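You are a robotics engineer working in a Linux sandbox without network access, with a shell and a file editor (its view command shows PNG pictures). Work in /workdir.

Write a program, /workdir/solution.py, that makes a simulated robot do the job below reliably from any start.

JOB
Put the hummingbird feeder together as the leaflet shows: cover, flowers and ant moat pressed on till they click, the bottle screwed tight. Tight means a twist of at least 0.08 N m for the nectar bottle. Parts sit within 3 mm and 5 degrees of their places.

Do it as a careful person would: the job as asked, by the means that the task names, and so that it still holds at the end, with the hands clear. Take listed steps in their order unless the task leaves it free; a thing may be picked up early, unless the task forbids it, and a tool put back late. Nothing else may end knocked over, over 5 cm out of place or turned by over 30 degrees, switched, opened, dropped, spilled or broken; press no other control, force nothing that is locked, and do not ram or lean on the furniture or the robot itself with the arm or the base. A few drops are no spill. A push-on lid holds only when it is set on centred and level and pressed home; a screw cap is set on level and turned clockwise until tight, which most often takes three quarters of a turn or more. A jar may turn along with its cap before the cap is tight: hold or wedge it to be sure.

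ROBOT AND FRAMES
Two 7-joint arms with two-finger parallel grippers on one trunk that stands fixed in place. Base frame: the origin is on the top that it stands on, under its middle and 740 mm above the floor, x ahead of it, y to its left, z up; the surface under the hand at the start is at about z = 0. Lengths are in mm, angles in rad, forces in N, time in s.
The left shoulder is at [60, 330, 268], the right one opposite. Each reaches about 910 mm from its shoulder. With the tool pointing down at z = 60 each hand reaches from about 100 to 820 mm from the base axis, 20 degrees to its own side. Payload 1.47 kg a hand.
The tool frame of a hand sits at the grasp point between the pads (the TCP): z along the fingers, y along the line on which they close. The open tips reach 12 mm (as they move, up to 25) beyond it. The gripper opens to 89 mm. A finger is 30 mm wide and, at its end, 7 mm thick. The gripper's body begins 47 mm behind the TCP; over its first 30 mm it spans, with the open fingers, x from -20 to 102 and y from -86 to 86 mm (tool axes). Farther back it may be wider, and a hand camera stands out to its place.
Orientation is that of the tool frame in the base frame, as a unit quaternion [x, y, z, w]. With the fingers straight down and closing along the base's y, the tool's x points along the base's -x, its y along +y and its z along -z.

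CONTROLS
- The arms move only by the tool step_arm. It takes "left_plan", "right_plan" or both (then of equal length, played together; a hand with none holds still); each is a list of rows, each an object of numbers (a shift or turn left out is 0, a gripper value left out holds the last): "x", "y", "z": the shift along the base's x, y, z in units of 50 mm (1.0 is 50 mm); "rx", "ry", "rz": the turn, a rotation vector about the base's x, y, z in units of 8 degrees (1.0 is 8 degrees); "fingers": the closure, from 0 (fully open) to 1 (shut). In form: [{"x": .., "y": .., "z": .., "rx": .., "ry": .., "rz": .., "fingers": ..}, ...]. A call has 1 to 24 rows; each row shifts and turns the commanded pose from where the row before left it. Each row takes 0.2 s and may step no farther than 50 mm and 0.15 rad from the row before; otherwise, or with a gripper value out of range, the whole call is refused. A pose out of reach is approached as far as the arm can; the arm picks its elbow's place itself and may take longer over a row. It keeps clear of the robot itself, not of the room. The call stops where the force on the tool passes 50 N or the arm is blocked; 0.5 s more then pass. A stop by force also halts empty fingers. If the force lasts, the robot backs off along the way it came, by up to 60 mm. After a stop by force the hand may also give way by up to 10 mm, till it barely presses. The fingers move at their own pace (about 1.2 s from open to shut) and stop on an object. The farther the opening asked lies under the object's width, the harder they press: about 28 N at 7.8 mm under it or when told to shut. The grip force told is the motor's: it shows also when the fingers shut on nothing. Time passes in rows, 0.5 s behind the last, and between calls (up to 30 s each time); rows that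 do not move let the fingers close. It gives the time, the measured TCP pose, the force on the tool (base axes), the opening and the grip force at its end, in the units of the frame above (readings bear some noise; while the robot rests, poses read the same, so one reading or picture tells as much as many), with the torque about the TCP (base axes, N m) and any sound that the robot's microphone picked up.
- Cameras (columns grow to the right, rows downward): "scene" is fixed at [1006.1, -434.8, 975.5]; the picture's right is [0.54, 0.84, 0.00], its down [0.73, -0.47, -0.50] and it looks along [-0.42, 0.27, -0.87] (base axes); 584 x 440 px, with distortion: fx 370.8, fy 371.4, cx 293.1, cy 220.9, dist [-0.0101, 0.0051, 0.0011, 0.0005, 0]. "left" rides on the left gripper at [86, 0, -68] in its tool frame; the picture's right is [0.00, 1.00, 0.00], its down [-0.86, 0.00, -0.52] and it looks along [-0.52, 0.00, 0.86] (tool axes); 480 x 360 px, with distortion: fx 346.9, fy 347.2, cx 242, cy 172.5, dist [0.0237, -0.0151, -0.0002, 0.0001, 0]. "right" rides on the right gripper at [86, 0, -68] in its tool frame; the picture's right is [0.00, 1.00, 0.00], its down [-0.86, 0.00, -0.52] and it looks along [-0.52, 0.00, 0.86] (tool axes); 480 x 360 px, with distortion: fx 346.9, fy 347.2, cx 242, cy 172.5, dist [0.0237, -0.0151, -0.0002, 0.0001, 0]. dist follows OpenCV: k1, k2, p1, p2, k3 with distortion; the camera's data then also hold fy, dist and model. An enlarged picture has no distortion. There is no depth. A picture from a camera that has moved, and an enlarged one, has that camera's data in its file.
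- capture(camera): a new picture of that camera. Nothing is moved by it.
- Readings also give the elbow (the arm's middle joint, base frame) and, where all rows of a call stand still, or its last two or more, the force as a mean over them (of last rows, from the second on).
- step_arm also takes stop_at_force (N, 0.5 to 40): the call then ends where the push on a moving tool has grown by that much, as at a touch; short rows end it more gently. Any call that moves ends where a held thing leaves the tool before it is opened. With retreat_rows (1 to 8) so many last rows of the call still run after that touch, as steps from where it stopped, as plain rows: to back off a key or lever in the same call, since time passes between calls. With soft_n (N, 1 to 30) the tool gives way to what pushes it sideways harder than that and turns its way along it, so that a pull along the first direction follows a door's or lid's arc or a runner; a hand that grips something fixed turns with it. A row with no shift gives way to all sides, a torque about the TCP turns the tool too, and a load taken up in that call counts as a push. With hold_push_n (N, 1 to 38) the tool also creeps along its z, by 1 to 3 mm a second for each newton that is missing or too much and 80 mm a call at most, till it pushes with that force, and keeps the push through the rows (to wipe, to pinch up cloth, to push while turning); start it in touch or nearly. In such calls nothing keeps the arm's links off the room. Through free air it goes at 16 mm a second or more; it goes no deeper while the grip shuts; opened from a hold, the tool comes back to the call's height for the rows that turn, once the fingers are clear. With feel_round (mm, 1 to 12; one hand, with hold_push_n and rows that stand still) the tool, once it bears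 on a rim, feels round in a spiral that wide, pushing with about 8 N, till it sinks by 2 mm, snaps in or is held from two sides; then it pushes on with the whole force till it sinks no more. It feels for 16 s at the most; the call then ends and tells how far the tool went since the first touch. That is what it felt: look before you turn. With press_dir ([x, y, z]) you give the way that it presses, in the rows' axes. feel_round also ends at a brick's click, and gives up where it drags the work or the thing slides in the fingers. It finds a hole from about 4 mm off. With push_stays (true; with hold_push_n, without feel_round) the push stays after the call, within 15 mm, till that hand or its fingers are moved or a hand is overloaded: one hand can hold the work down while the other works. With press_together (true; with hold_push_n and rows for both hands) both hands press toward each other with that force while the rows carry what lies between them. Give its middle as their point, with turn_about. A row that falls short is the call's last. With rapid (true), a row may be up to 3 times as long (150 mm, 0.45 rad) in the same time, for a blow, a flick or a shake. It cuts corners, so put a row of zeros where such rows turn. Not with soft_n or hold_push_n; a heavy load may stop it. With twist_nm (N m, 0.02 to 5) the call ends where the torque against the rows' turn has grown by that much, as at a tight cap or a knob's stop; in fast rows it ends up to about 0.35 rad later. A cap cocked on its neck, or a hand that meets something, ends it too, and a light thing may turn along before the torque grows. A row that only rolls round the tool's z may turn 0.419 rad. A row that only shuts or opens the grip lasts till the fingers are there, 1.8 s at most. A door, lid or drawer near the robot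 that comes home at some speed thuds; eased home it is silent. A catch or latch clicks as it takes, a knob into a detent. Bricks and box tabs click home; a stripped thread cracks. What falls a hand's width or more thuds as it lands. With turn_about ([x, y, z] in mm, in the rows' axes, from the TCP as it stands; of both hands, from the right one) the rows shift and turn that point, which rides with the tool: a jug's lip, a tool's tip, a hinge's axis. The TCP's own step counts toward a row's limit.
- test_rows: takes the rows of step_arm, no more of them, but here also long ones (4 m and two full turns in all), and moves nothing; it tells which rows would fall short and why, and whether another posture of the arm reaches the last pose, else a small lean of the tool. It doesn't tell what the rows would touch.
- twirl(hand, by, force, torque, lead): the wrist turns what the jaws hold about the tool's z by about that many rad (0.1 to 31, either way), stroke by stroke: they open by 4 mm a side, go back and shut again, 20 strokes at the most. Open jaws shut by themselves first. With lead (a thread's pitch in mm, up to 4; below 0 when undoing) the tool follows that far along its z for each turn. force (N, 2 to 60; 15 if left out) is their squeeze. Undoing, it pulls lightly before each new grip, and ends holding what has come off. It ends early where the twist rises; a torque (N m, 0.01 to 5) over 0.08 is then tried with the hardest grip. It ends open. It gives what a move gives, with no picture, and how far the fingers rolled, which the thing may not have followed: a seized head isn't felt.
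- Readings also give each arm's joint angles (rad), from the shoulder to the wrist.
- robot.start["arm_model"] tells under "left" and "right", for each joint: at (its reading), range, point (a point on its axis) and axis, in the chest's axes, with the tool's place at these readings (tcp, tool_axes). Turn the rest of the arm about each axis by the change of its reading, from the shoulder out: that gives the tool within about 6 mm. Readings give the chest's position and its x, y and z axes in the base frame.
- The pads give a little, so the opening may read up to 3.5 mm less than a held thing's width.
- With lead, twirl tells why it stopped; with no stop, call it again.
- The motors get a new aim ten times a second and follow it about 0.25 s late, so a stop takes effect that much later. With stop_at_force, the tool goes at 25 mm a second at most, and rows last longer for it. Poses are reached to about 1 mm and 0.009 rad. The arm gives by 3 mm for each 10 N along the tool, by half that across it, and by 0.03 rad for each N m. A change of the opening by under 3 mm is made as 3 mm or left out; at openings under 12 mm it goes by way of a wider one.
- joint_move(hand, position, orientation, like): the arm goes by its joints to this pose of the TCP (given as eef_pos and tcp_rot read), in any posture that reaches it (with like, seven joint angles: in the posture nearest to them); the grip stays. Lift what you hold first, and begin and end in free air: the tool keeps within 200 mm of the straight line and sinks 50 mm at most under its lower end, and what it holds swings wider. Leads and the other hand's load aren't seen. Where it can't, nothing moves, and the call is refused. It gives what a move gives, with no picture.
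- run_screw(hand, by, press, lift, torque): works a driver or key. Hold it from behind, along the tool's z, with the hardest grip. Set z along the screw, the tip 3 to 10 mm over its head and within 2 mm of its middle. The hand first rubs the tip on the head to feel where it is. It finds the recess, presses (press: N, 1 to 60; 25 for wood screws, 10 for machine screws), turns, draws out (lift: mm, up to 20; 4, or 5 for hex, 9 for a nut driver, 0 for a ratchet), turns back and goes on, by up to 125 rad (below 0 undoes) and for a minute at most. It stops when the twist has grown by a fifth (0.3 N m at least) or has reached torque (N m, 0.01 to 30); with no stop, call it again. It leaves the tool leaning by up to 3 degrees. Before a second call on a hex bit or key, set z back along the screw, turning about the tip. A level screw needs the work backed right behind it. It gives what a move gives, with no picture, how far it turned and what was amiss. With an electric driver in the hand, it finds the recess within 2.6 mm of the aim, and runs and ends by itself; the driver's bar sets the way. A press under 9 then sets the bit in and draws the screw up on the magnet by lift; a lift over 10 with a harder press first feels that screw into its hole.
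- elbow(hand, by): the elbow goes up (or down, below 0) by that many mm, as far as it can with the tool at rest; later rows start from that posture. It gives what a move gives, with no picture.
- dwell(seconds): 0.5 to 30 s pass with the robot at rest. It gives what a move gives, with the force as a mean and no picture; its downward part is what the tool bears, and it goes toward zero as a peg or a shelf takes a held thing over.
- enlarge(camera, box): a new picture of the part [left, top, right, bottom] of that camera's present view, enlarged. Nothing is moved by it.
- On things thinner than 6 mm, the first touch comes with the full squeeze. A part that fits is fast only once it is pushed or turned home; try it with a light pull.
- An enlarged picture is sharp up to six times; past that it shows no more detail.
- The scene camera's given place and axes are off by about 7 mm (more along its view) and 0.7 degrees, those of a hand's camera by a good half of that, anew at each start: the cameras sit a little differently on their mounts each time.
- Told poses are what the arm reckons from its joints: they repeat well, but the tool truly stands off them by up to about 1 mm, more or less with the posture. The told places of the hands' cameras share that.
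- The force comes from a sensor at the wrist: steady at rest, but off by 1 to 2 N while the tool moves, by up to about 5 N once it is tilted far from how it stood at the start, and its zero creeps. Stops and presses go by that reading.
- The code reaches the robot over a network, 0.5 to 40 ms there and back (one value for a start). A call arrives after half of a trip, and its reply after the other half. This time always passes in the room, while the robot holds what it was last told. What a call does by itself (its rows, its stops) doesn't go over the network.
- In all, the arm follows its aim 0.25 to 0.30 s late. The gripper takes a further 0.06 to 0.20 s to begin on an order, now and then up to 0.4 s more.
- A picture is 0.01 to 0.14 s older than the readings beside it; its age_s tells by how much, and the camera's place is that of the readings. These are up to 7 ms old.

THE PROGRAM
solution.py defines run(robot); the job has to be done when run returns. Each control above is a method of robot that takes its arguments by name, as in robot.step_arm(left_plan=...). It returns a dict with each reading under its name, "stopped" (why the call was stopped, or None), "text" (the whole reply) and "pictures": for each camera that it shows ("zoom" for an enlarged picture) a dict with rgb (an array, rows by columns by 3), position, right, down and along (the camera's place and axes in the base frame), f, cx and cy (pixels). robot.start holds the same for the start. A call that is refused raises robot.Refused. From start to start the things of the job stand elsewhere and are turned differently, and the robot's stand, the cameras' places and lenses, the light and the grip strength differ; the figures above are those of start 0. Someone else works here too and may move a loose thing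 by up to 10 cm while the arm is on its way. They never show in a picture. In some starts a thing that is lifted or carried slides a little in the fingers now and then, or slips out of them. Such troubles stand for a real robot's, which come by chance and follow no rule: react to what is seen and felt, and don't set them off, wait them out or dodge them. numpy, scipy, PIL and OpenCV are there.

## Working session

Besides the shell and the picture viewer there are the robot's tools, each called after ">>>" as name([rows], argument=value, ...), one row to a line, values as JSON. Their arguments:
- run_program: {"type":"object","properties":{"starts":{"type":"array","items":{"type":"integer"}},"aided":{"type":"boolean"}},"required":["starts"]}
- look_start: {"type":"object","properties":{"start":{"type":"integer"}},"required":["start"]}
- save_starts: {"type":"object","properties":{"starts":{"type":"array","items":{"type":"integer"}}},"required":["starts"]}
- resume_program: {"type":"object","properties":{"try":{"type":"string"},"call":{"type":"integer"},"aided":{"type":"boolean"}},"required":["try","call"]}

Start 0 reads:
time_s: 0.0
left_eef_pos: [390.3, 33.6, 308.1]
left_tcp_rot: [0.0, 1.0, 0.0, 0.0]
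left_force: [0.0, 0.0, 0.0]
left_wrist_torque: [0.0, 0.0, 0.0]
left_gripper_width: 88.9
left_grip_force: 0.1
left_joint angles: [0.665, -0.122, 0.061, 1.944, 0.007, 1.319, -2.417]
left_elbow: [70.9, 316.9, 565.0]
right_eef_pos: [665.2, -330.5, 216.1]
right_tcp_rot: [0.001, 1.0, 0.0, 0.0]
right_force: [0.0, 0.0, 0.0]
right_wrist_torque: [0.0, 0.0, 0.0]
right_gripper_width: 88.9
right_grip_force: 0.0
right_joint angles: [-0.73, 0.749, 1.096, 1.403, -0.665, 1.384, -2.768]
right_elbow: [253.2, -440.0, 465.9]
chest position: [-0.0, 0.1, 268.1]
chest axes: [[1.0, 0.0, 0.0], [0.0, 1.0, 0.0], [0.0, 0.0, 1.0]]
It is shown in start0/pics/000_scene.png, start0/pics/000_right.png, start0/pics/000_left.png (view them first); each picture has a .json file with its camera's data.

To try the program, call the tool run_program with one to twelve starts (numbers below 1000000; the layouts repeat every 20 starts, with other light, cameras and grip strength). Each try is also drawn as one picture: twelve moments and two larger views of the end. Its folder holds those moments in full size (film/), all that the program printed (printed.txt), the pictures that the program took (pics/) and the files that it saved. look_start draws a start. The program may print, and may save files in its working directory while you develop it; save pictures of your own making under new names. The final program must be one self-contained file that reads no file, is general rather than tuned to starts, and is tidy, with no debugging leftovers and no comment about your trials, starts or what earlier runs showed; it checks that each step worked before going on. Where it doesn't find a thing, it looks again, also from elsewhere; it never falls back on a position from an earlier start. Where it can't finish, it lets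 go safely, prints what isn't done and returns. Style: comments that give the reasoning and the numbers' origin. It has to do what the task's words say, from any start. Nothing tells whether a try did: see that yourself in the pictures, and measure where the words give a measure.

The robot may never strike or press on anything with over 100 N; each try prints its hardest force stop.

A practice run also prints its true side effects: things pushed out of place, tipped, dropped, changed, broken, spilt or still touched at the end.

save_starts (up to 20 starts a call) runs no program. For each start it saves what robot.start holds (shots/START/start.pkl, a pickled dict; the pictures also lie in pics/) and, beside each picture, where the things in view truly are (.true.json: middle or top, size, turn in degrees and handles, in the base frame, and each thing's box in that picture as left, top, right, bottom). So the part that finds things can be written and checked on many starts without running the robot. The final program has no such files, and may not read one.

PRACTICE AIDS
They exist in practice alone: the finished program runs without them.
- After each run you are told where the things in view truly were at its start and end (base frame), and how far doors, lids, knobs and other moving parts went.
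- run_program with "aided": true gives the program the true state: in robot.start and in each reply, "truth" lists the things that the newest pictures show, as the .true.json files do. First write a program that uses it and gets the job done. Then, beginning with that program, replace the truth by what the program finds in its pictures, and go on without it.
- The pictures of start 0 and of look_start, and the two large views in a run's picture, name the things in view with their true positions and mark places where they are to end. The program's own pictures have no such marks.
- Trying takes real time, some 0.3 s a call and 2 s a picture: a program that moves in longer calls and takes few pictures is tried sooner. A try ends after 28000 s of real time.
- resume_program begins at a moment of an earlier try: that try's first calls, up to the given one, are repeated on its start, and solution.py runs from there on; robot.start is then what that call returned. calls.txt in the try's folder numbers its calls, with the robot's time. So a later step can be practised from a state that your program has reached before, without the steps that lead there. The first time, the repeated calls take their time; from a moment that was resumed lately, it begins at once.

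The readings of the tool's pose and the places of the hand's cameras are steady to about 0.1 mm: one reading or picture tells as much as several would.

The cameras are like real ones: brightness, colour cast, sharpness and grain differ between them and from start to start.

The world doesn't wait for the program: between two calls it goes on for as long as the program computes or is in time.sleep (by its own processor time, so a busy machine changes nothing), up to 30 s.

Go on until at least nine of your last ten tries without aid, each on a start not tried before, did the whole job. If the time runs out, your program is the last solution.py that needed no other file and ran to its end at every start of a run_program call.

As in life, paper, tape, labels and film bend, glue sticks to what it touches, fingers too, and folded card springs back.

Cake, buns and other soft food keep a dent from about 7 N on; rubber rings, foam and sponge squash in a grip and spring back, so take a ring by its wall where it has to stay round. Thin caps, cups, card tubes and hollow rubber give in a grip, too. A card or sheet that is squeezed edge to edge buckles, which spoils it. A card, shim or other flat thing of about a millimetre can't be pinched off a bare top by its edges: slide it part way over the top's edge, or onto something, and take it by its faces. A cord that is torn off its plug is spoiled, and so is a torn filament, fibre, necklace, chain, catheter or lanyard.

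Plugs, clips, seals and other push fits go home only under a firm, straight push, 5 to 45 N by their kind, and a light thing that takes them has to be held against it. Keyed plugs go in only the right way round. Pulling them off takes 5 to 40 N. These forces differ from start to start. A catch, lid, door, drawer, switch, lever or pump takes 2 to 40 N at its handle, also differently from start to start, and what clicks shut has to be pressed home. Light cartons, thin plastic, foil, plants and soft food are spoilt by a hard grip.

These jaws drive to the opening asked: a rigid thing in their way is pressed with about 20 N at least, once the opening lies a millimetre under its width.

```bash
cd /workdir; ls -laR . | head -50; for f in start0/pics/*.json; do echo $f; cat $f; echo; done; nproc; free -g; python3 -c "import cv2, scipy, numpy; print(cv2.__version__, scipy.__version__, numpy.__version__)"
```

```text
.:
total 16
drwxr-xr-x  4 agent agent 4096 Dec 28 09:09 .
drwxr-xr-x 22 root  root  4096 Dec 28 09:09 ..
drwxr-xr-x  2 agent agent 4096 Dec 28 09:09 pics
drwxr-xr-x  3 agent agent 4096 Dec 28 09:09 start0

./pics:
total 8
drwxr-xr-x 2 agent agent 4096 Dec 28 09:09 .
drwxr-xr-x 4 agent agent 4096 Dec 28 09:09 ..

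./start0:
total 12
drwxr-xr-x 3 agent agent 4096 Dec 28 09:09 .
drwxr-xr-x 4 agent agent 4096 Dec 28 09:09 ..
drwxr-xr-x 2 agent agent 4096 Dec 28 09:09 pics

./start0/pics:
total 856
drwxr-xr-x 2 agent agent   4096 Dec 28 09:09 .
drwxr-xr-x 3 agent agent   4096 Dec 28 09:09 ..
-rw-r--r-- 1 agent agent    271 Jan  1  1970 000_left.json
-rw-r--r-- 1 agent agent 209145 Jan  1  1970 000_left.png
-rw-r--r-- 1 agent agent    273 Jan  1  1970 000_right.json
-rw-r--r-- 1 agent agent 231357 Jan  1  1970 000_right.png
-rw-r--r-- 1 agent agent    274 Jan  1  1970 000_scene.json
-rw-r--r-- 1 agent agent 405555 Jan  1  1970 000_scene.png
start0/pics/000_left.json
{"position": [303.5, 33.7, 374.5], "right": [0.0007, 1.0, 0.0001], "down": [0.8561, -0.0006, 0.5168], "along": [0.5168, -0.0004, -0.8561], "f": 346.9, "cx": 242.0, "cy": 172.5, "fy": 347.2, "dist": [0.0237, -0.0151, -0.0002, 0.0001, 0], "model": "radial", "age_s": 0.031}
start0/pics/000_right.json
{"position": [578.9, -330.7, 284.6], "right": [0.002, 1.0, -0.0002], "down": [0.8558, -0.0016, 0.5173], "along": [0.5173, -0.0013, -0.8558], "f": 346.9, "cx": 242.0, "cy": 172.5, "fy": 347.2, "dist": [0.0237, -0.0151, -0.0002, 0.0001, 0], "model": "radial", "age_s": 0.048}
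start0/pics/000_scene.json
{"position": [1006.1, -434.8, 975.5], "right": [0.5419, 0.8405, 0.0], "down": [0.7276, -0.4691, -0.5006], "along": [-0.4208, 0.2713, -0.8657], "f": 370.8, "cx": 293.1, "cy": 220.9, "fy": 371.4, "dist": [-0.0101, 0.0051, 0.0011, 0.0005, 0], "model": "radial", "age_s": 0.032}
2
               total        used        free      shared  buff/cache   available
Mem:               3           0           3           0           0           3
Swap:              0           0           0
4.12.0 1.16.1 2.3.5
```

View /workdir/start0/pics/000_scene.png

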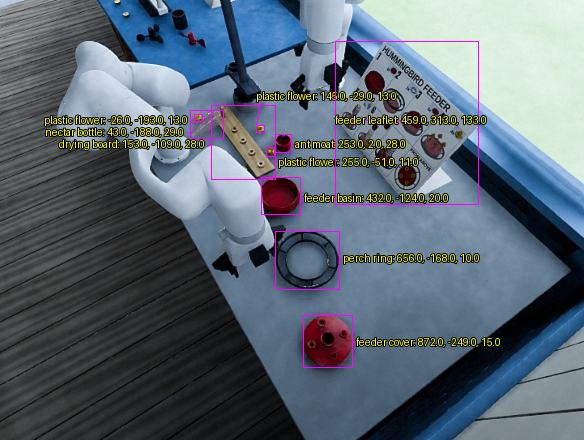

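View /workdir/start0/pics/000_right.png

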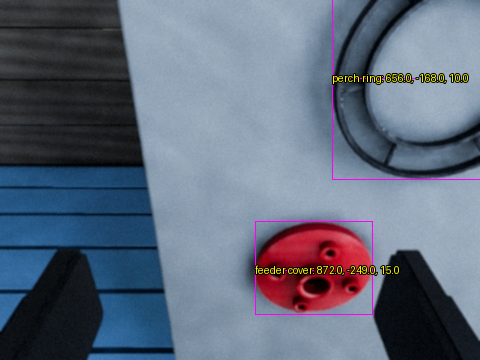

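View /workdir/start0/pics/000_left.png

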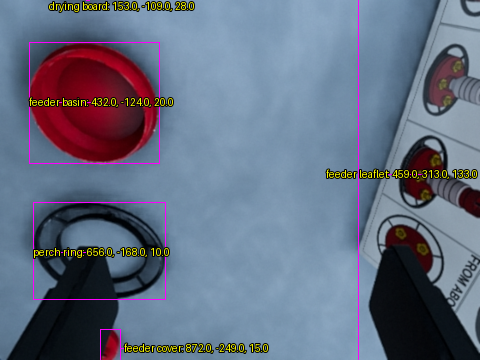

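>>> save_starts(starts=[0,1,2,3,4,5,6,7,8,9,10,11,12,13,14,15,16,17,18,19])

```text
shots/0: start.pkl, pics/000_scene.true.json, pics/000_right.true.json, pics/000_left.true.json
shots/1: start.pkl, pics/000_scene.true.json, pics/000_right.true.json, pics/000_left.true.json
shots/2: start.pkl, pics/000_scene.true.json, pics/000_right.true.json, pics/000_left.true.json
shots/3: start.pkl, pics/000_scene.true.json, pics/000_right.true.json, pics/000_left.true.json
shots/4: start.pkl, pics/000_scene.true.json, pics/000_right.true.json, pics/000_left.true.json
shots/5: start.pkl, pics/000_scene.true.json, pics/000_right.true.json, pics/000_left.true.json
shots/6: start.pkl, pics/000_scene.true.json, pics/000_right.true.json, pics/000_left.true.json
shots/7: start.pkl, pics/000_scene.true.json, pics/000_right.true.json, pics/000_left.true.json
shots/8: start.pkl, pics/000_scene.true.json, pics/000_right.true.json, pics/000_left.true.json
shots/9: start.pkl, pics/000_scene.true.json, pics/000_right.true.json, pics/000_left.true.json
shots/10: start.pkl, pics/000_scene.true.json, pics/000_right.true.json, pics/000_left.true.json
shots/11: start.pkl, pics/000_scene.true.json, pics/000_right.true.json, pics/000_left.true.json
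shots/12: start.pkl, pics/000_scene.true.json, pics/000_right.true.json, pics/000_left.true.json
shots/13: start.pkl, pics/000_scene.true.json, pics/000_right.true.json, pics/000_left.true.json
shots/14: start.pkl, pics/000_scene.true.json, pics/000_right.true.json, pics/000_left.true.json
shots/15: start.pkl, pics/000_scene.true.json, pics/000_right.true.json, pics/000_left.true.json
shots/16: start.pkl, pics/000_scene.true.json, pics/000_right.true.json, pics/000_left.true.json
shots/17: start.pkl, pics/000_scene.true.json, pics/000_right.true.json, pics/000_left.true.json
shots/18: start.pkl, pics/000_scene.true.json, pics/000_right.true.json, pics/000_left.true.json
shots/19: start.pkl, pics/000_scene.true.json, pics/000_right.true.json, pics/000_left.true.json
```

```bash
cd /workdir; ls -la shots/0 shots/0/pics; cat shots/0/pics/000_scene.true.json; echo; python3 -c "
import pickle
s=pickle.load(open('shots/0/start.pkl','rb'))
for k,v in s.items():
    if k=='pictures':
        for c,p in v.items():
            print(c,{a:(b.shape if a=='rgb' else b) for a,b in p.items()})
    else: print(k,repr(v))
"
```

```text
shots/0:
total 1784
drwxr-xr-x  3 agent agent    4096 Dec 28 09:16 .
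drwxr-xr-x 22 agent agent    4096 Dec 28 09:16 ..
drwxr-xr-x  2 agent agent    4096 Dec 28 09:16 pics
-rw-r--r--  1 agent agent 1812661 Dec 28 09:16 start.pkl

shots/0/pics:
total 876
drwxr-xr-x 2 agent agent   4096 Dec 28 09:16 .
drwxr-xr-x 3 agent agent   4096 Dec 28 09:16 ..
-rw-r--r-- 1 agent agent    271 Jan  1  1970 000_left.json
-rw-r--r-- 1 agent agent 209148 Jan  1  1970 000_left.png
-rw-r--r-- 1 agent agent   1573 Jan  1  1970 000_left.true.json
-rw-r--r-- 1 agent agent    273 Jan  1  1970 000_right.json
-rw-r--r-- 1 agent agent 244893 Jan  1  1970 000_right.png
-rw-r--r-- 1 agent agent   1491 Jan  1  1970 000_right.true.json
-rw-r--r-- 1 agent agent    274 Jan  1  1970 000_scene.json
-rw-r--r-- 1 agent agent 401993 Jan  1  1970 000_scene.png
-rw-r--r-- 1 agent agent   1722 Jan  1  1970 000_scene.true.json
{"time_s": 0.0, "things": [{"name": "feeder basin", "centre": [432.0, -124.0, 20.0], "size": [132.0, 132.0, 40.0], "yaw": -155.0, "tilt": 0, "foot_top_z": [0.0, 40.0], "box": [261, 177, 300, 214]}, {"name": "perch ring", "centre": [656.0, -168.0, 10.0], "size": [183.0, 183.0, 19.0], "yaw": -83.0, "tilt": 0, "foot_top_z": [0.0, 19.0], "box": [275, 231, 339, 289]}, {"name": "feeder cover", "centre": [872.0, -249.0, 15.0], "size": [129.0, 129.0, 30.0], "yaw": -59.0, "tilt": 0, "foot_top_z": [0.0, 30.0], "box": [303, 315, 352, 367]}, {"name": "plastic flower", "centre": [-26.0, -193.0, 13.0], "size": [29.0, 28.0, 25.0], "yaw": 152.0, "tilt": 0, "foot_top_z": [0.0, 25.0], "box": [194, 114, 202, 121]}, {"name": "plastic flower", "centre": [145.0, -29.0, 13.0], "size": [29.0, 28.0, 25.0], "yaw": -149.0, "tilt": 0, "foot_top_z": [0.0, 25.0], "box": [256, 125, 264, 132]}, {"name": "plastic flower", "centre": [255.0, -51.0, 11.0], "size": [29.0, 28.0, 25.0], "yaw": -11.0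, "tilt": 124, "foot_top_z": [-12.0, 34.0], "box": [266, 147, 274, 156]}, {"name": "nectar bottle", "centre": [43.0, -188.0, 29.0], "size": [54.0, 54.0, 120.0], "yaw": -134.0, "tilt": 78, "foot_top_z": [-16.0, 75.0], "box": [190, 110, 223, 138]}, {"name": "ant moat", "centre": [253.0, 2.0, 28.0], "size": [56.0, 56.0, 55.0], "yaw": -83.0, "tilt": 0, "foot_top_z": [0.0, 55.0], "box": [275, 134, 291, 152]}, {"name": "feeder leaflet", "centre": [459.0, 313.0, 133.0], "size": [420.0, 193.0, 265.0], "yaw": -4.0, "tilt": 0, "foot_top_z": [0.0, 265.0], "box": [335, 41, 478, 204]}, {"name": "drying board", "centre": [153.0, -109.0, 28.0], "size": [345.0, 70.0, 55.0], "yaw": 0.0, "tilt": 0, "foot_top_z": [0.0, 55.0], "box": [211, 105, 275, 179]}]}
stopped None
text 'time_s: 0.0\nleft_eef_pos: [390.3, 33.6, 308.1]\nleft_tcp_rot: [0.0, 1.0, 0.0, 0.0]\nleft_force: [0.0, 0.0, 0.0]\nleft_wrist_torque: [0.0, 0.0, 0.0]\nleft_gripper_width: 88.9\nleft_grip_force: 0.1\nleft_joint angles: [0.665, -0.122, 0.061, 1.944, 0.007, 1.319, -2.417]\nleft_elbow: [70.9, 316.9, 565.0]\nright_eef_pos: [665.2, -330.5, 216.1]\nright_tcp_rot: [0.001, 1.0, 0.0, 0.0]\nright_force: [0.0, 0.0, 0.0]\nright_wrist_torque: [0.0, 0.0, 0.0]\nright_gripper_width: 88.9\nright_grip_force: 0.0\nright_joint angles: [-0.73, 0.749, 1.096, 1.403, -0.665, 1.384, -2.768]\nright_elbow: [253.2, -440.0, 465.9]\nchest position: [-0.0, 0.1, 268.1]\nchest axes: [[1.0, 0.0, 0.0], [0.0, 1.0, 0.0], [0.0, 0.0, 1.0]]'
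time_s 0.0
left_eef_pos [390.3, 33.6, 308.1]
left_tcp_rot [0.0, 1.0, 0.0, 0.0]
left_force [0.0, 0.0, 0.0]
left_wrist_torque [0.0, 0.0, 0.0]
left_gripper_width 88.9
left_grip_force 0.1
left_joint angles [0.665, -0.122, 0.061, 1.944, 0.007, 1.319, -2.417]
left_elbow [70.9, 316.9, 565.0]
right_eef_pos [665.2, -330.5, 216.1]
right_tcp_rot [0.001, 1.0, 0.0, 0.0]
right_force [0.0, 0.0, 0.0]
right_wrist_torque [0.0, 0.0, 0.0]
right_gripper_width 88.9
right_grip_force 0.0
right_joint angles [-0.73, 0.749, 1.096, 1.403, -0.665, 1.384, -2.768]
right_elbow [253.2, -440.0, 465.9]
chest position [-0.0, 0.1, 268.1]
chest axes [[1.0, 0.0, 0.0], [0.0, 1.0, 0.0], [0.0, 0.0, 1.0]]
scene {'position': array([1006.1, -434.8,  975.5]), 'right': array([0.5419, 0.8405, 0.    ]), 'down': array([ 0.7276, -0.4691, -0.5006]), 'along': array([-0.4208,  0.2713, -0.8657]), 'f': 370.8, 'cx': 293.1, 'cy': 220.9, 'fy': 371.4, 'dist': array([-0.0101,  0.0051,  0.0011,  0.0005,  0.    ]), 'model': 'radial', 'age_s': 0.032, 'rgb': (440, 584, 3)}
right {'position': array([ 578.9, -330.7,  284.6]), 'right': array([ 2.e-03,  1.e+00, -2.e-04]), 'down': array([ 0.8558, -0.0016,  0.5173]), 'along': array([ 0.5173, -0.0013, -0.8558]), 'f': 346.9, 'cx': 242.0, 'cy': 172.5, 'fy': 347.2, 'dist': array([ 0.0237, -0.0151, -0.0002,  0.0001,  0.    ]), 'model': 'radial', 'age_s': 0.048, 'rgb': (360, 480, 3)}
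left {'position': array([303.5,  33.7, 374.5]), 'right': array([7.e-04, 1.e+00, 1.e-04]), 'down': array([ 8.561e-01, -6.000e-04,  5.168e-01]), 'along': array([ 5.168e-01, -4.000e-04, -8.561e-01]), 'f': 346.9, 'cx': 242.0, 'cy': 172.5, 'fy': 347.2, 'dist': array([ 0.0237, -0.0151, -0.0002,  0.0001,  0.    ]), 'model': 'radial', 'age_s': 0.031, 'rgb': (360, 480, 3)}
arm_model {'left': {'at': [0.66532, -0.12165, 0.06178, 1.94377, 0.00785, 1.31929, -2.41676], 'range': [[-3.05433, 3.05433], [-2.02458, 2.05949], [-3.05433, 3.05433], [-0.05236, 3.15905], [-3.05433, 3.05433], [-1.65806, 3.10669], [-3.05433, 3.05433]], 'point': [[60.0, 330.0, 0.0], [60.0, 330.0, 0.0], [32.0, 351.9, 290.9], [71.0, 317.3, 297.2], [333.3, 84.1, 287.0], [333.3, 84.1, 287.0], [390.2, 33.7, 190.0]], 'axis': [[0.0, 0.0, -1.0], [0.6173, 0.7867, 0.0], [0.0954, -0.0749, -0.9926], [0.6644, 0.7473, 0.0075], [-0.7251, 0.6421, 0.2489], [0.663, 0.7487, -0.0001], [0.0, 0.0, 1.0]], 'slides': [False, False, False, False, False, False, False], 'tcp': [390.2, 33.7, 40.2], 'tool_axes': [[-1.0, -0.0001, 0.0001], [-0.0001, 1.0, 0.0], [0.0, 0.0, -1.0]]}, 'right': {'at': [-0.7299, 0.7491, 1.09554, 1.40307, -0.66427, 1.38474, -2.76862], 'range': [[-3.05433, 3.05433], [-2.02458, 2.05949], [-3.05433, 3.05433], [-0.05236, 3.15905], [-3.05433, 3.05433], [-1.65806, 3.10669], [-3.05433, 3.05433]], 'point': [[60.0, -330.0, 0.0], [60.0, -330.0, 0.0], [208.7, -463.0, 214.6], [252.9, -440.0, 198.3], [594.4, -358.0, 194.9], [594.4, -358.0, 194.9], [665.2, -330.4, 98.0]], 'axis': [[0.0, 0.0, 1.0], [0.6668, 0.7452, 0.0], [0.5075, -0.4541, 0.7323], [-0.1802, 0.7752, 0.6055], [0.9155, 0.3572, -0.1848], [-0.3636, 0.9316, -0.0004], [0.0003, -0.0003, -1.0]], 'slides': [False, False, False, False, False, False, False], 'tcp': [665.2, -330.4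, -51.8], 'tool_axes': [[-1.0, 0.001, -0.0003], [0.001, 1.0, -0.0003], [0.0003, -0.0003, -1.0]]}}
```

```bash
cd /workdir; mkdir -p v; python3 -c "
import cv2, numpy as np
for g in range(4):
    ims=[cv2.imread(f'shots/{i}/pics/000_scene.png') for i in range(g*6,min(20,g*6+6))]
    while len(ims)<6: ims.append(np.zeros_like(ims[0]))
    print([i.shape for i in ims])
    cv2.imwrite(f'v/m{g}.png',np.vstack([np.hstack(ims[:3]),np.hstack(ims[3:])]))
"
```

```text
[(440, 584, 3), (440, 584, 3), (440, 584, 3), (440, 584, 3), (440, 584, 3), (440, 584, 3)]
[(440, 584, 3), (440, 584, 3), (440, 584, 3), (440, 584, 3), (440, 584, 3), (440, 584, 3)]
[(440, 584, 3), (440, 584, 3), (440, 584, 3), (440, 584, 3), (440, 584, 3), (440, 584, 3)]
[(440, 584, 3), (440, 584, 3), (440, 584, 3), (440, 584, 3), (440, 584, 3), (440, 584, 3)]
```

View /workdir/v/m0.png

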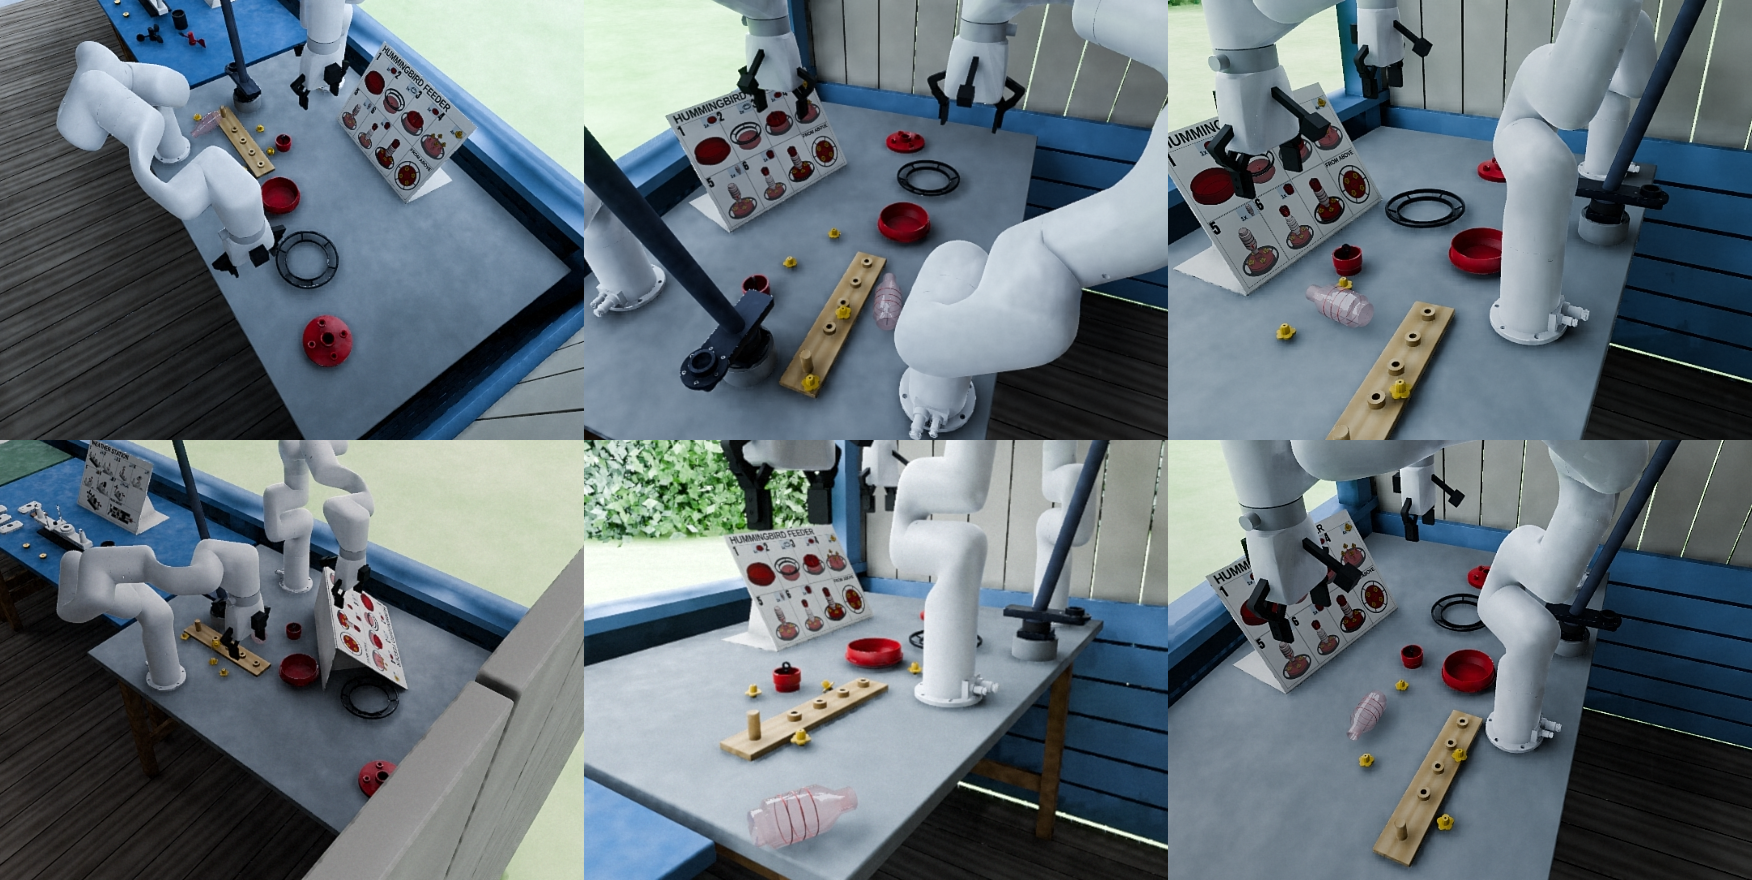

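View /workdir/v/m1.png

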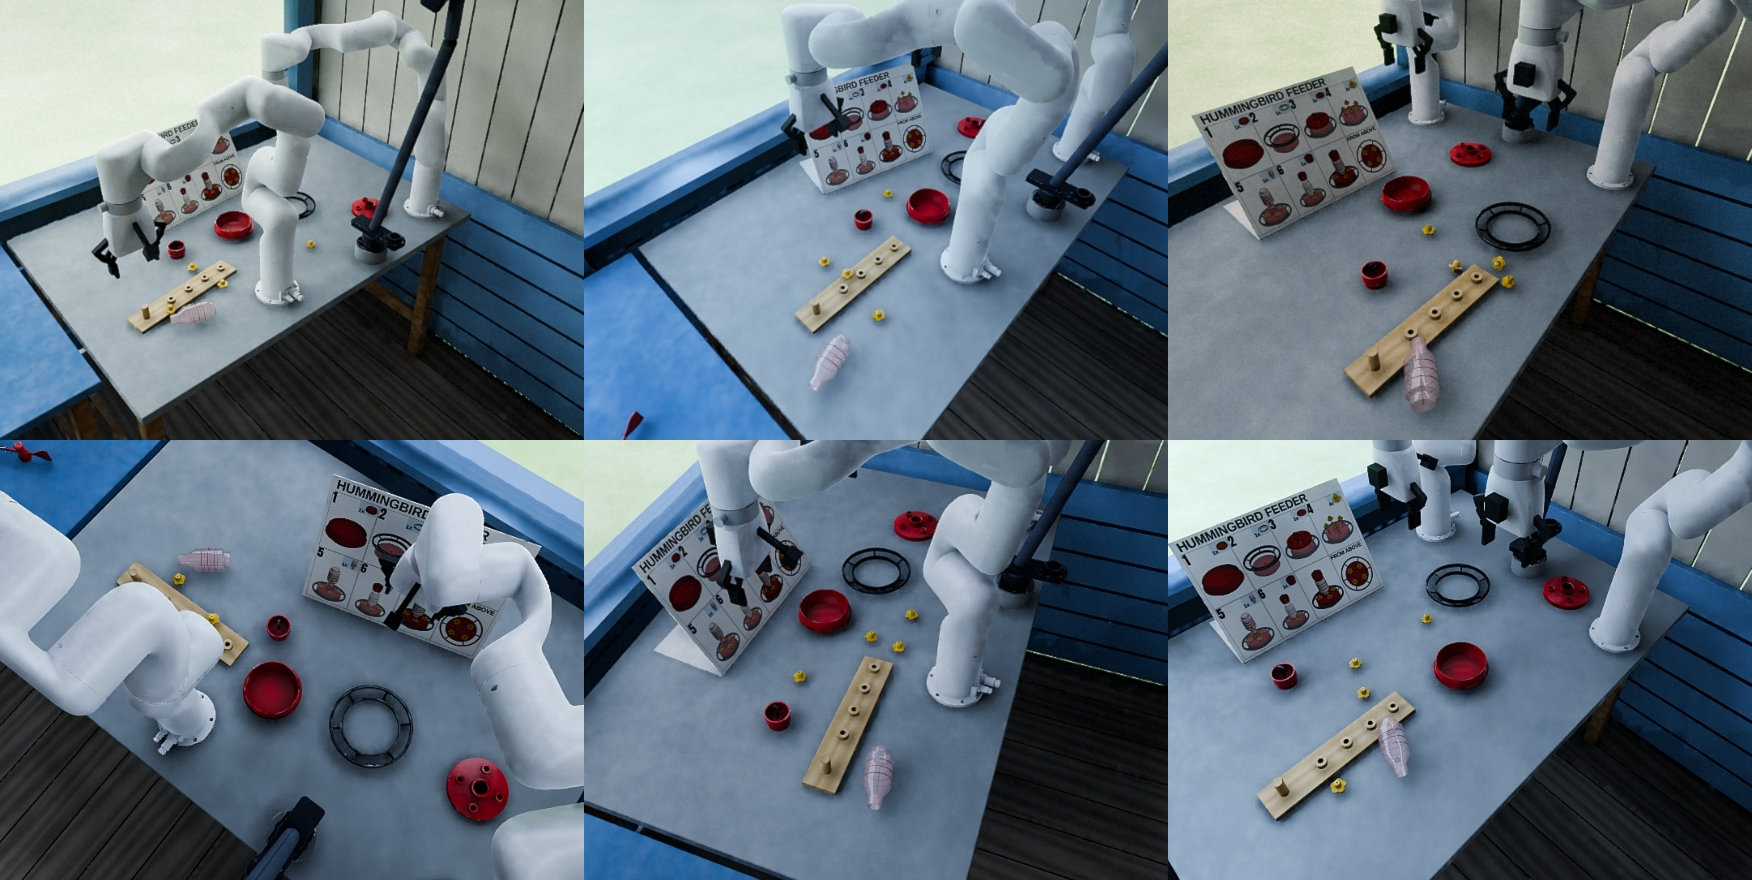

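View /workdir/v/m2.png

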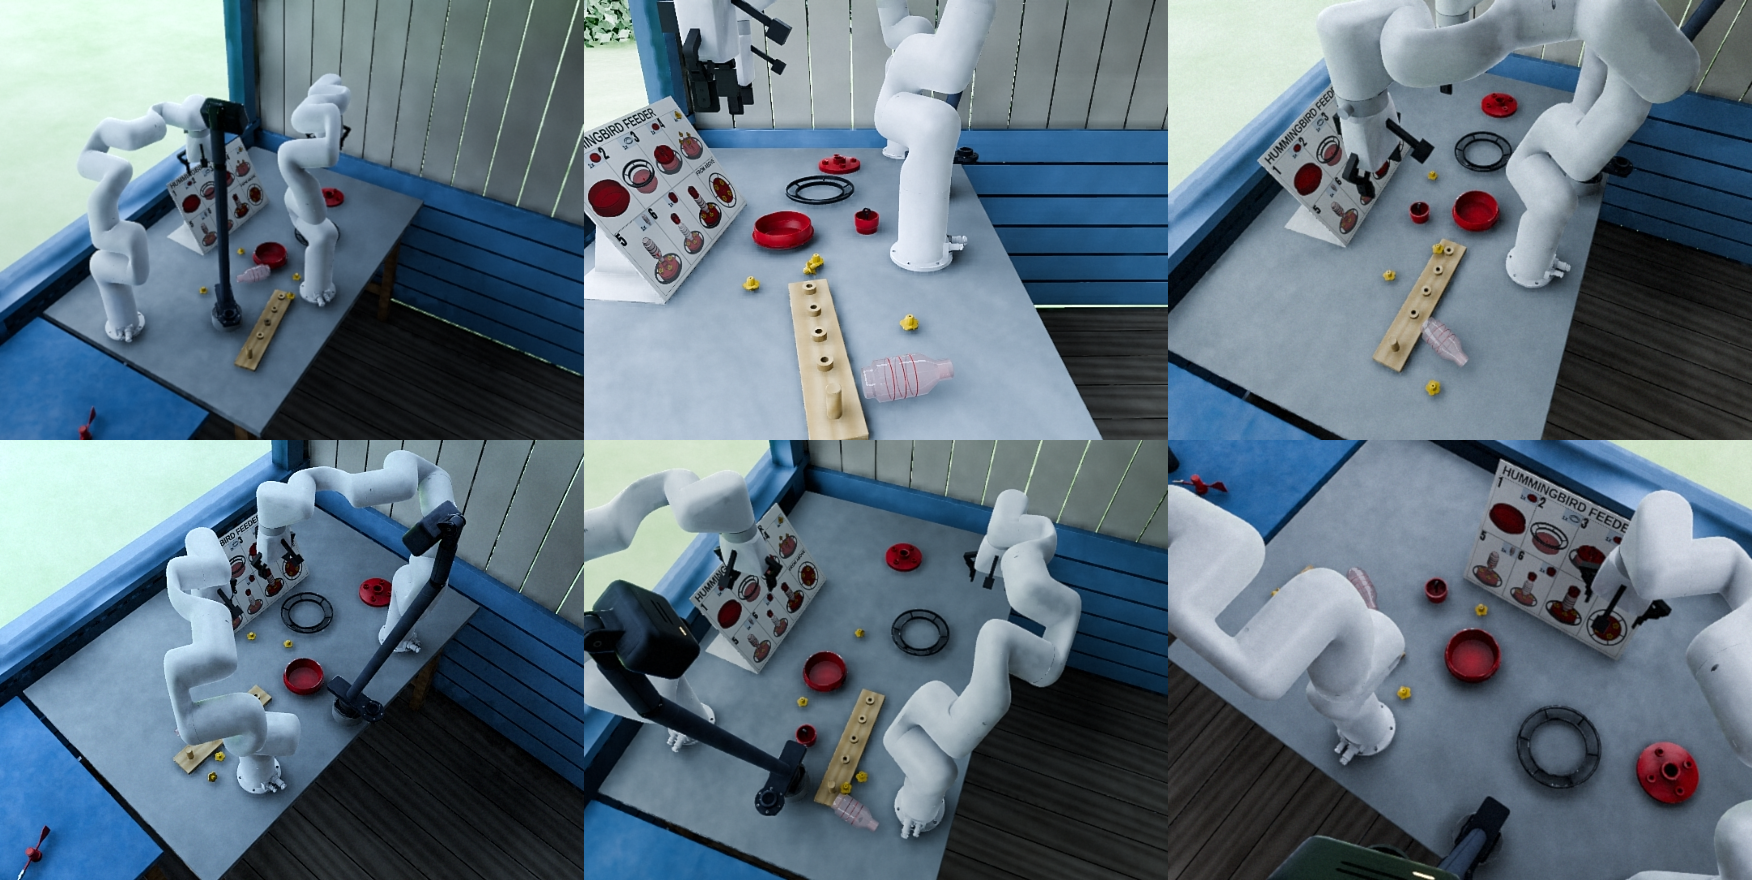

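```bash
cd /workdir; python3 -c "
import json,pickle
for i in range(20):
    s=pickle.load(open(f'shots/{i}/start.pkl','rb'))
    print('==',i,s['left_eef_pos'],s['right_eef_pos'],s['pictures']['scene']['position'], s['chest position'])
    for t in json.load(open(f'shots/{i}/pics/000_scene.true.json'))['things']:
        print('  ',t['name'][-9:],[int(x) for x in t['centre']],[int(x) for x in t['size']],int(t['yaw']),t['tilt'], {k:v for k,v in t.items() if k not in ('name','centre','size','yaw','tilt','foot_top_z','box')} or '')
" > v/truth.txt; head -120 v/truth.txt
```

```text
== 0 [390.3, 33.6, 308.1] [665.2, -330.5, 216.1] [1006.1 -434.8  975.5] [-0.0, 0.1, 268.1]
   der basin [432, -124, 20] [132, 132, 40] -155 0 
   erch ring [656, -168, 10] [183, 183, 19] -83 0 
   der cover [872, -249, 15] [129, 129, 30] -59 0 
   ic flower [-26, -193, 13] [29, 28, 25] 152 0 
   ic flower [145, -29, 13] [29, 28, 25] -149 0 
   ic flower [255, -51, 11] [29, 28, 25] -11 124 
   ar bottle [43, -188, 29] [54, 54, 120] -134 78 
   ant moat [253, 2, 28] [56, 56, 55] -83 0 
   r leaflet [459, 313, 133] [420, 193, 265] -4 0 
   ing board [153, -109, 28] [345, 70, 55] 0 0 
== 1 [376.0, 108.9, 307.1] [428.0, -269.8, 321.0] [-313.5 -365.3  659.9] [-0.1, 0.2, 268.0]
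   der basin [450, -144, 20] [132, 132, 40] -85 0 
   erch ring [681, -142, 10] [183, 183, 19] -8 0 
   der cover [869, -12, 15] [129, 129, 30] -95 0 
   ic flower [237, 52, 13] [29, 28, 25] -54 0 
   ic flower [361, 3, 13] [29, 28, 25] -84 0 
   ic flower [-7, -131, 25] [29, 28, 25] -68 0 
   ic flower [144, -121, 25] [29, 28, 25] 65 7 
   ar bottle [203, -191, 27] [54, 54, 120] 17 90 
   ant moat [137, 71, 28] [56, 56, 55] 46 0 
   r leaflet [513, 271, 133] [420, 193, 265] -19 0 
   ing board [153, -110, 28] [345, 70, 55] 0 0 
== 2 [407.4, 478.9, 256.6] [454.7, 88.5, 286.9] [-103.7  987.2  552.4] [0.1, -0.0, 268.0]
   der basin [194, 195, 20] [132, 132, 40] 179 0 
   erch ring [386, 60, 10] [183, 183, 19] -92 0 
   der cover [304, -222, 15] [129, 129, 30] 177 0 
   ic flower [394, 522, 13] [29, 28, 25] -31 0 
   ic flower [166, 563, 25] [29, 28, 25] -167 0 
   ic flower [383, 381, 13] [29, 28, 25] -4 0 
   ar bottle [349, 444, 27] [54, 54, 120] -8 90 
   ant moat [415, 321, 28] [56, 56, 55] -177 0 
   r leaflet [614, 249, 133] [420, 193, 265] -93 0 
   ing board [194, 539, 28] [345, 70, 55] -85 0 
== 3 [454.4, 88.3, 277.9] [416.8, -311.8, 339.1] [ 1203.3 -1098.4  1338.5] [0.0, -0.0, 268.2]
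   der basin [377, -45, 20] [132, 132, 40] -107 0 
   erch ring [614, 10, 10] [183, 183, 19] 92 0 
   der cover [811, -223, 15] [129, 129, 30] 89 0 
   ic flower [-34, -161, 13] [29, 28, 25] -63 0 
   ic flower [193, -202, 13] [29, 28, 25] 98 0 
   ic flower [130, -188, 13] [29, 28, 25] 43 0 
   ic flower [87, -129, 24] [29, 28, 25] 119 41 
   ar bottle [142, 14, 27] [54, 54, 120] 146 90 
   ant moat [242, 94, 28] [56, 56, 55] -87 0 
   r leaflet [454, 196, 76] [420, 193, 265] -48 99 
== 4 [69.0, 730.3, 343.7] [389.3, 48.8, 325.1] [-322.3 1173.9  360.8] [0.1, 0.0, 268.0]
   der basin [285, 239, 20] [132, 132, 40] -82 0 
   erch ring [211, 33, 10] [183, 183, 19] 178 0 
   der cover [342, -215, 15] [129, 129, 30] -113 0 
   ic flower [169, 261, 13] [29, 28, 25] 55 0 
   ic flower [360, 533, 13] [29, 28, 25] -51 0 
   ic flower [260, 438, 12] [29, 28, 25] -5 41 
   ic flower [159, 633, 13] [29, 28, 25] 24 0 
   ar bottle [14, 796, 27] [54, 54, 120] 153 90 
   ant moat [339, 464, 28] [56, 56, 55] 10 0 
   r leaflet [615, 90, 133] [420, 193, 265] -90 0 
   ing board [212, 538, 28] [345, 70, 55] -93 0 
== 5 [366.2, 525.7, 353.9] [389.5, 37.6, 282.0] [-35.5 977.2 756.2] [0.1, 0.1, 267.8]
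   der basin [206, 207, 20] [132, 132, 40] -147 0 
   erch ring [304, -34, 10] [183, 183, 19] 49 0 
   der cover [297, -250, 15] [129, 129, 30] 0 0 
   ic flower [143, 449, 25] [29, 28, 25] -84 0 
   ic flower [340, 297, 13] [29, 28, 25] 176 0 
   ic flower [316, 514, 13] [29, 28, 25] 106 0 
   ic flower [122, 586, 13] [29, 28, 25] 38 0 
   ar bottle [365, 421, 27] [54, 54, 120] 91 90 
   ant moat [355, 202, 28] [56, 56, 55] 147 0 
   r leaflet [632, 180, 133] [420, 193, 265] -102 0 
   ing board [175, 502, 28] [345, 70, 55] -93 0 
== 6 [68.2, 730.4, 316.1] [462.6, 8.4, 296.7] [-912.6 1133.9 1131.6] [-0.1, -0.1, 268.0]
   der basin [379, 250, 20] [132, 132, 40] -126 0 
   erch ring [361, 22, 10] [183, 183, 19] -93 0 
   der cover [170, -179, 15] [129, 129, 30] 111 0 
   ic flower [177, 438, 13] [29, 28, 25] 167 0 
   ic flower [173, 613, 25] [29, 28, 25] -85 0 
   ic flower [298, 463, 13] [29, 28, 25] -90 0 
   ic flower [151, 118, 13] [29, 28, 25] 46 0 
   ar bottle [116, 578, 27] [54, 54, 120] 74 90 
   ant moat [392, 459, 28] [56, 56, 55] 48 0 
   r leaflet [632, 265, 133] [420, 193, 265] -85 0 
   ing board [216, 542, 28] [345, 70, 55] -83 0 
== 7 [409.3, 493.5, 313.6] [462.5, 17.7, 333.8] [-215.   961.6  841.5] [0.0, 0.2, 268.2]
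   der basin [253, 237, 20] [132, 132, 40] -7 0 
   erch ring [271, -3, 10] [183, 183, 19] -113 0 
   der cover [390, -227, 15] [129, 129, 30] -155 0 
   ic flower [254, 572, 25] [29, 28, 25] -39 0 
   ic flower [120, 601, 13] [29, 28, 25] 96 0 
   ic flower [333, 579, 13] [29, 28, 25] 88 0 
   ic flower [384, 269, 13] [29, 28, 25] 7 0 
   ar bottle [116, 763, 27] [54, 54, 120] -165 90 
   ant moat [357, 405, 28] [56, 56, 55] 65 0 
   r leaflet [568, 170, 133] [420, 193, 265] -106 0 
   ing board [231, 561, 28] [345, 70, 55] -92 0 
== 8 [404.0, 226.8, 286.9] [366.9, -135.4, 312.6] [1162.6  581.9  671.5] [-0.1, -0.2, 268.0]
   der basin [476, -63, 20] [132, 132, 40] -170 0 
   erch ring [420, 220, 10] [183, 183, 19] -166 0 
   der cover [191, -55, 15] [129, 129, 30] -66 0 
   ic flower [547, 259, 11] [29, 28, 25] 87 126 
   ic flower [548, 66, 13] [29, 28, 25] 108 0 
   ic flower [610, 189, 12] [29, 28, 25] -55 41 
   ic flower [584, 304, 13] [29, 28, 25] -142 0 
   ar bottle [856, 293, 27] [54, 54, 120] -137 90 
   ant moat [734, 71, 28] [56, 56, 55] -25 0 
   r leaflet [575, -305, 133] [420, 193, 265] 172 0 
== 9 [68.1, 730.3, 329.7] [458.0, 66.7, 262.8] [  -7.1   -5.9 1159.6] [-0.1, -0.1, 267.9]
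   der basin [217, 215, 20] [132, 132, 40] 0 0 
   erch ring [282, -2, 10] [183, 183, 19] 70 0 
   der cover [307, -255, 15] [129, 129, 30] -122 0 
   ic flower [148, 486, 13] [29, 28, 25] -60 0 
   ic flower [174, 564, 13] [29, 28, 25] -16 0 
   ic flower [267, 424, 25] [29, 28, 25] -110 0 
   ic flower [300, 556, 13] [29, 28, 25] -133 0 
   ar bottle [370, 532, 27] [54, 54, 120] 127 90 
   ant moat [340, 291, 28] [56, 56, 55] 26 0 
   r leaflet [589, 123, 133] [420, 193, 265] -75 0 
   ing board [240, 498, 28] [345, 70, 55] -90 0 
== 10 [436.5, 468.9, 302.4] [388.2, 54.5, 328.8] [ -55.5 1145.6 1019.4] [0.2, 0.2, 267.8]
   der basin [413, 233, 20] [132, 132, 40] 2 0 
   erch ring [350, 40, 10] [183, 183, 19] -6 0 
   der cover [313, -189, 15] [129, 129, 30] 179 0 
```

```bash
cd /workdir; tail -n +117 v/truth.txt
```

```text
== 10 [436.5, 468.9, 302.4] [388.2, 54.5, 328.8] [ -55.5 1145.6 1019.4] [0.2, 0.2, 267.8]
   der basin [413, 233, 20] [132, 132, 40] 2 0 
   erch ring [350, 40, 10] [183, 183, 19] -6 0 
   der cover [313, -189, 15] [129, 129, 30] 179 0 
   ic flower [281, 266, 13] [29, 28, 25] -21 0 
   ic flower [388, 432, 13] [29, 28, 25] -173 0 
   ic flower [210, 274, 13] [29, 28, 25] 34 0 
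   ic flower [214, 163, 13] [29, 28, 25] 70 0 
   ar bottle [138, 620, 27] [54, 54, 120] 104 90 
   ant moat [383, 551, 28] [56, 56, 55] 171 0 
   r leaflet [634, 269, 133] [420, 193, 265] -94 0 
   ing board [240, 498, 28] [345, 70, 55] -90 0 
== 11 [348.8, 178.7, 334.3] [378.7, -97.3, 298.7] [920.1 608.  832. ] [-0.1, -0.1, 267.9]
   der basin [422, 135, 20] [132, 132, 40] 154 0 
   erch ring [212, -82, 10] [183, 183, 19] 97 0 
   der cover [18, 148, 15] [129, 129, 30] -92 0 
   ic flower [588, -53, 13] [29, 28, 25] -175 0 
   ic flower [627, 29, 13] [29, 28, 25] -93 0 
   ic flower [365, -45, 13] [29, 28, 25] -21 0 
   ic flower [800, 172, 13] [29, 28, 25] -164 0 
   ar bottle [674, 193, 28] [54, 54, 120] 138 85 
   ant moat [729, -131, 28] [56, 56, 55] -64 0 
   r leaflet [560, -335, 133] [420, 193, 265] 178 0 
== 12 [462.5, -4.9, 306.2] [457.4, -473.1, 335.0] [-1332.    125.1  1445.4] [0.0, 0.1, 267.9]
   der basin [262, -205, 20] [132, 132, 40] -50 0 
   erch ring [359, -416, 10] [183, 183, 19] 141 0 
   der cover [583, -534, 15] [129, 129, 30] 82 0 
   ic flower [137, -273, 13] [29, 28, 25] 80 0 
   ic flower [324, -106, 13] [29, 28, 25] -165 0 
   ic flower [41, -228, 25] [29, 28, 25] 164 0 
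   ic flower [150, 59, 13] [29, 28, 25] 168 0 
   ar bottle [171, -121, 27] [54, 54, 120] -170 90 
   r leaflet [554, -62, 133] [420, 193, 265] -49 0 
== 13 [374.0, 490.1, 353.4] [458.1, 65.2, 248.1] [ 158.7 1150.4  479.2] [0.0, -0.0, 268.0]
   der basin [349, 259, 20] [132, 132, 40] 6 0 
   erch ring [295, 10, 10] [183, 183, 19] 88 0 
   der cover [256, -197, 15] [129, 129, 30] 59 0 
   ic flower [376, 448, 13] [29, 28, 25] -171 0 
   ic flower [101, 558, 13] [29, 28, 25] -118 0 
   ic flower [277, 396, 11] [29, 28, 25] -81 124 
   ic flower [268, 369, 13] [29, 28, 25] 51 0 
   ar bottle [113, 686, 27] [54, 54, 120] 102 90 
   ant moat [171, 215, 28] [56, 56, 55] 158 0 
   r leaflet [588, 273, 133] [420, 193, 265] -96 0 
   ing board [238, 605, 28] [345, 70, 55] -77 0 
== 14 [350.9, 467.2, 354.0] [389.7, 38.0, 275.4] [ 24.4 875.4 863.5] [0.0, -0.1, 268.0]
   der basin [246, 232, 20] [132, 132, 40] -74 0 
   erch ring [314, -7, 10] [183, 183, 19] -106 0 
   der cover [345, -256, 15] [129, 129, 30] -179 0 
   ic flower [373, 494, 13] [29, 28, 25] -162 0 
   ic flower [291, 384, 25] [29, 28, 25] -42 0 
   ic flower [163, 692, 13] [29, 28, 25] 60 0 
   ic flower [416, 147, 13] [29, 28, 25] 166 0 
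   ar bottle [176, 602, 27] [54, 54, 120] 157 90 
   ant moat [386, 295, 28] [56, 56, 55] 108 0 
   ing board [269, 516, 28] [345, 70, 55] -92 0 
   r leaflet [626, 254, 133] [420, 193, 265] -88 0 
== 15 [346.3, 182.2, 353.6] [382.3, -82.7, 311.1] [-483.   766.4 1559.4] [0.1, 0.0, 268.0]
   der basin [180, 6, 20] [132, 132, 40] 19 0 
   erch ring [351, -200, 10] [183, 183, 19] -92 0 
   der cover [232, -439, 15] [129, 129, 30] -117 0 
   ic flower [178, 372, 13] [29, 28, 25] 47 0 
   ic flower [148, 431, 11] [29, 28, 25] -150 124 
   ic flower [308, -60, 13] [29, 28, 25] -76 0 
   ic flower [421, 0, 13] [29, 28, 25] 63 0 
   ar bottle [321, 352, 27] [54, 54, 120] 92 90 
   ant moat [479, 187, 28] [56, 56, 55] -159 0 
   r leaflet [567, -138, 133] [420, 193, 265] -91 0 
   ing board [240, 298, 28] [345, 70, 55] -90 0 
== 16 [334.2, 204.2, 354.4] [665.1, -330.0, 216.3] [-331.4 -346.6 1230.7] [-0.1, -0.1, 268.0]
   der basin [334, 47, 20] [132, 132, 40] -179 0 
   erch ring [575, -171, 10] [183, 183, 19] -141 0 
   der cover [870, -19, 15] [129, 129, 30] -153 0 
   ic flower [33, -142, 25] [29, 28, 25] -91 0 
   ic flower [225, 69, 13] [29, 28, 25] 138 0 
   ic flower [78, -168, 13] [29, 28, 25] 64 0 
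   ic flower [507, 4, 13] [29, 28, 25] 143 0 
   ar bottle [-20, -189, 29] [54, 54, 120] -49 78 
   ant moat [129, 12, 28] [56, 56, 55] -111 0 
   r leaflet [485, 309, 133] [420, 193, 265] -5 0 
== 17 [68.0, 730.3, 318.9] [463.1, 10.0, 269.5] [ -69.5  -19.6 1125.9] [-0.1, -0.0, 267.8]
   der basin [326, 228, 20] [132, 132, 40] -14 0 
   erch ring [257, -39, 10] [183, 183, 19] -10 0 
   der cover [338, -258, 15] [129, 129, 30] -82 0 
   ic flower [146, 590, 13] [29, 28, 25] 99 0 
   ic flower [169, 307, 13] [29, 28, 25] -122 0 
   ic flower [439, 278, 13] [29, 28, 25] -68 0 
   ic flower [198, 712, 12] [29, 28, 25] 126 41 
   ar bottle [317, 536, 27] [54, 54, 120] -119 90 
   ant moat [418, 393, 28] [56, 56, 55] 14 0 
   r leaflet [595, 160, 133] [420, 193, 265] -88 0 
   ing board [244, 537, 28] [345, 70, 55] -100 0 
== 18 [444.5, 131.0, 280.6] [423.8, -276.5, 245.2] [-394.2 -298.9  869.1] [0.0, 0.0, 267.9]
   der basin [500, -70, 20] [132, 132, 40] 0 0 
   erch ring [699, -31, 10] [183, 183, 19] 85 0 
   der cover [911, -180, 15] [129, 129, 30] -168 0 
   ic flower [221, 37, 13] [29, 28, 25] 131 0 
   ic flower [224, -38, 13] [29, 28, 25] 87 0 
   ic flower [425, 64, 13] [29, 28, 25] 50 0 
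   ic flower [179, -206, 13] [29, 28, 25] 8 0 
   ar bottle [-147, -100, 26] [54, 54, 120] -16 91 
   ant moat [337, 6, 28] [56, 56, 55] -67 0 
   r leaflet [500, 339, 133] [420, 193, 265] 0 0 
   ing board [203, -110, 28] [345, 70, 55] 0 0 
== 19 [68.9, 730.6, 309.4] [530.7, 17.6, 268.0] [-261.5 1037.3  442.4] [-0.1, -0.2, 267.9]
   der basin [254, 212, 20] [132, 132, 40] -24 0 
   erch ring [356, -26, 10] [183, 183, 19] -85 0 
   der cover [401, -244, 15] [129, 129, 30] 105 0 
   ic flower [157, 508, 13] [29, 28, 25] 42 0 
   ic flower [439, 398, 13] [29, 28, 25] -150 0 
   ic flower [167, 457, 13] [29, 28, 25] 167 0 
   ic flower [234, 513, 24] [29, 28, 25] 4 41 
   ar bottle [204, 616, 39] [54, 54, 120] 23 90 
   ant moat [344, 454, 28] [56, 56, 55] -85 0 
   r leaflet [579, 191, 133] [420, 193, 265] -88 0 
   ing board [240, 498, 28] [345, 70, 55] -90 0 
```

>>> look_start(start=11)

```text
time_s: 0.0
left_eef_pos: [348.8, 178.7, 334.3]
left_tcp_rot: [-0.001, 1.0, -0.001, 0.0]
left_force: [0.0, 0.0, 0.0]
left_wrist_torque: [0.0, 0.0, 0.0]
left_gripper_width: 88.8
left_grip_force: 0.2
left_joint angles: [1.079, -0.588, -0.436, 2.211, -0.236, 1.477, -2.409]
left_elbow: [20.8, 449.0, 538.0]
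right_eef_pos: [378.7, -97.3, 298.7]
right_tcp_rot: [0.0, 1.0, -0.001, 0.0]
right_force: [0.0, 0.0, 0.0]
right_wrist_torque: [0.0, 0.0, 0.0]
right_gripper_width: 88.8
right_grip_force: 0.1
right_joint angles: [0.853, -0.29, -0.194, 2.129, -0.059, 1.299, -2.457]
right_elbow: [45.2, -363.1, 563.9]
chest position: [-0.1, -0.1, 267.9]
chest axes: [[1.0, -0.0002, 0.0], [0.0002, 1.0, 0.0], [0.0, 0.0, 1.0]]
pictures: runs/002_start11/pics/000_scene.png, runs/002_start11/pics/000_right.png, runs/002_start11/pics/000_left.png
```

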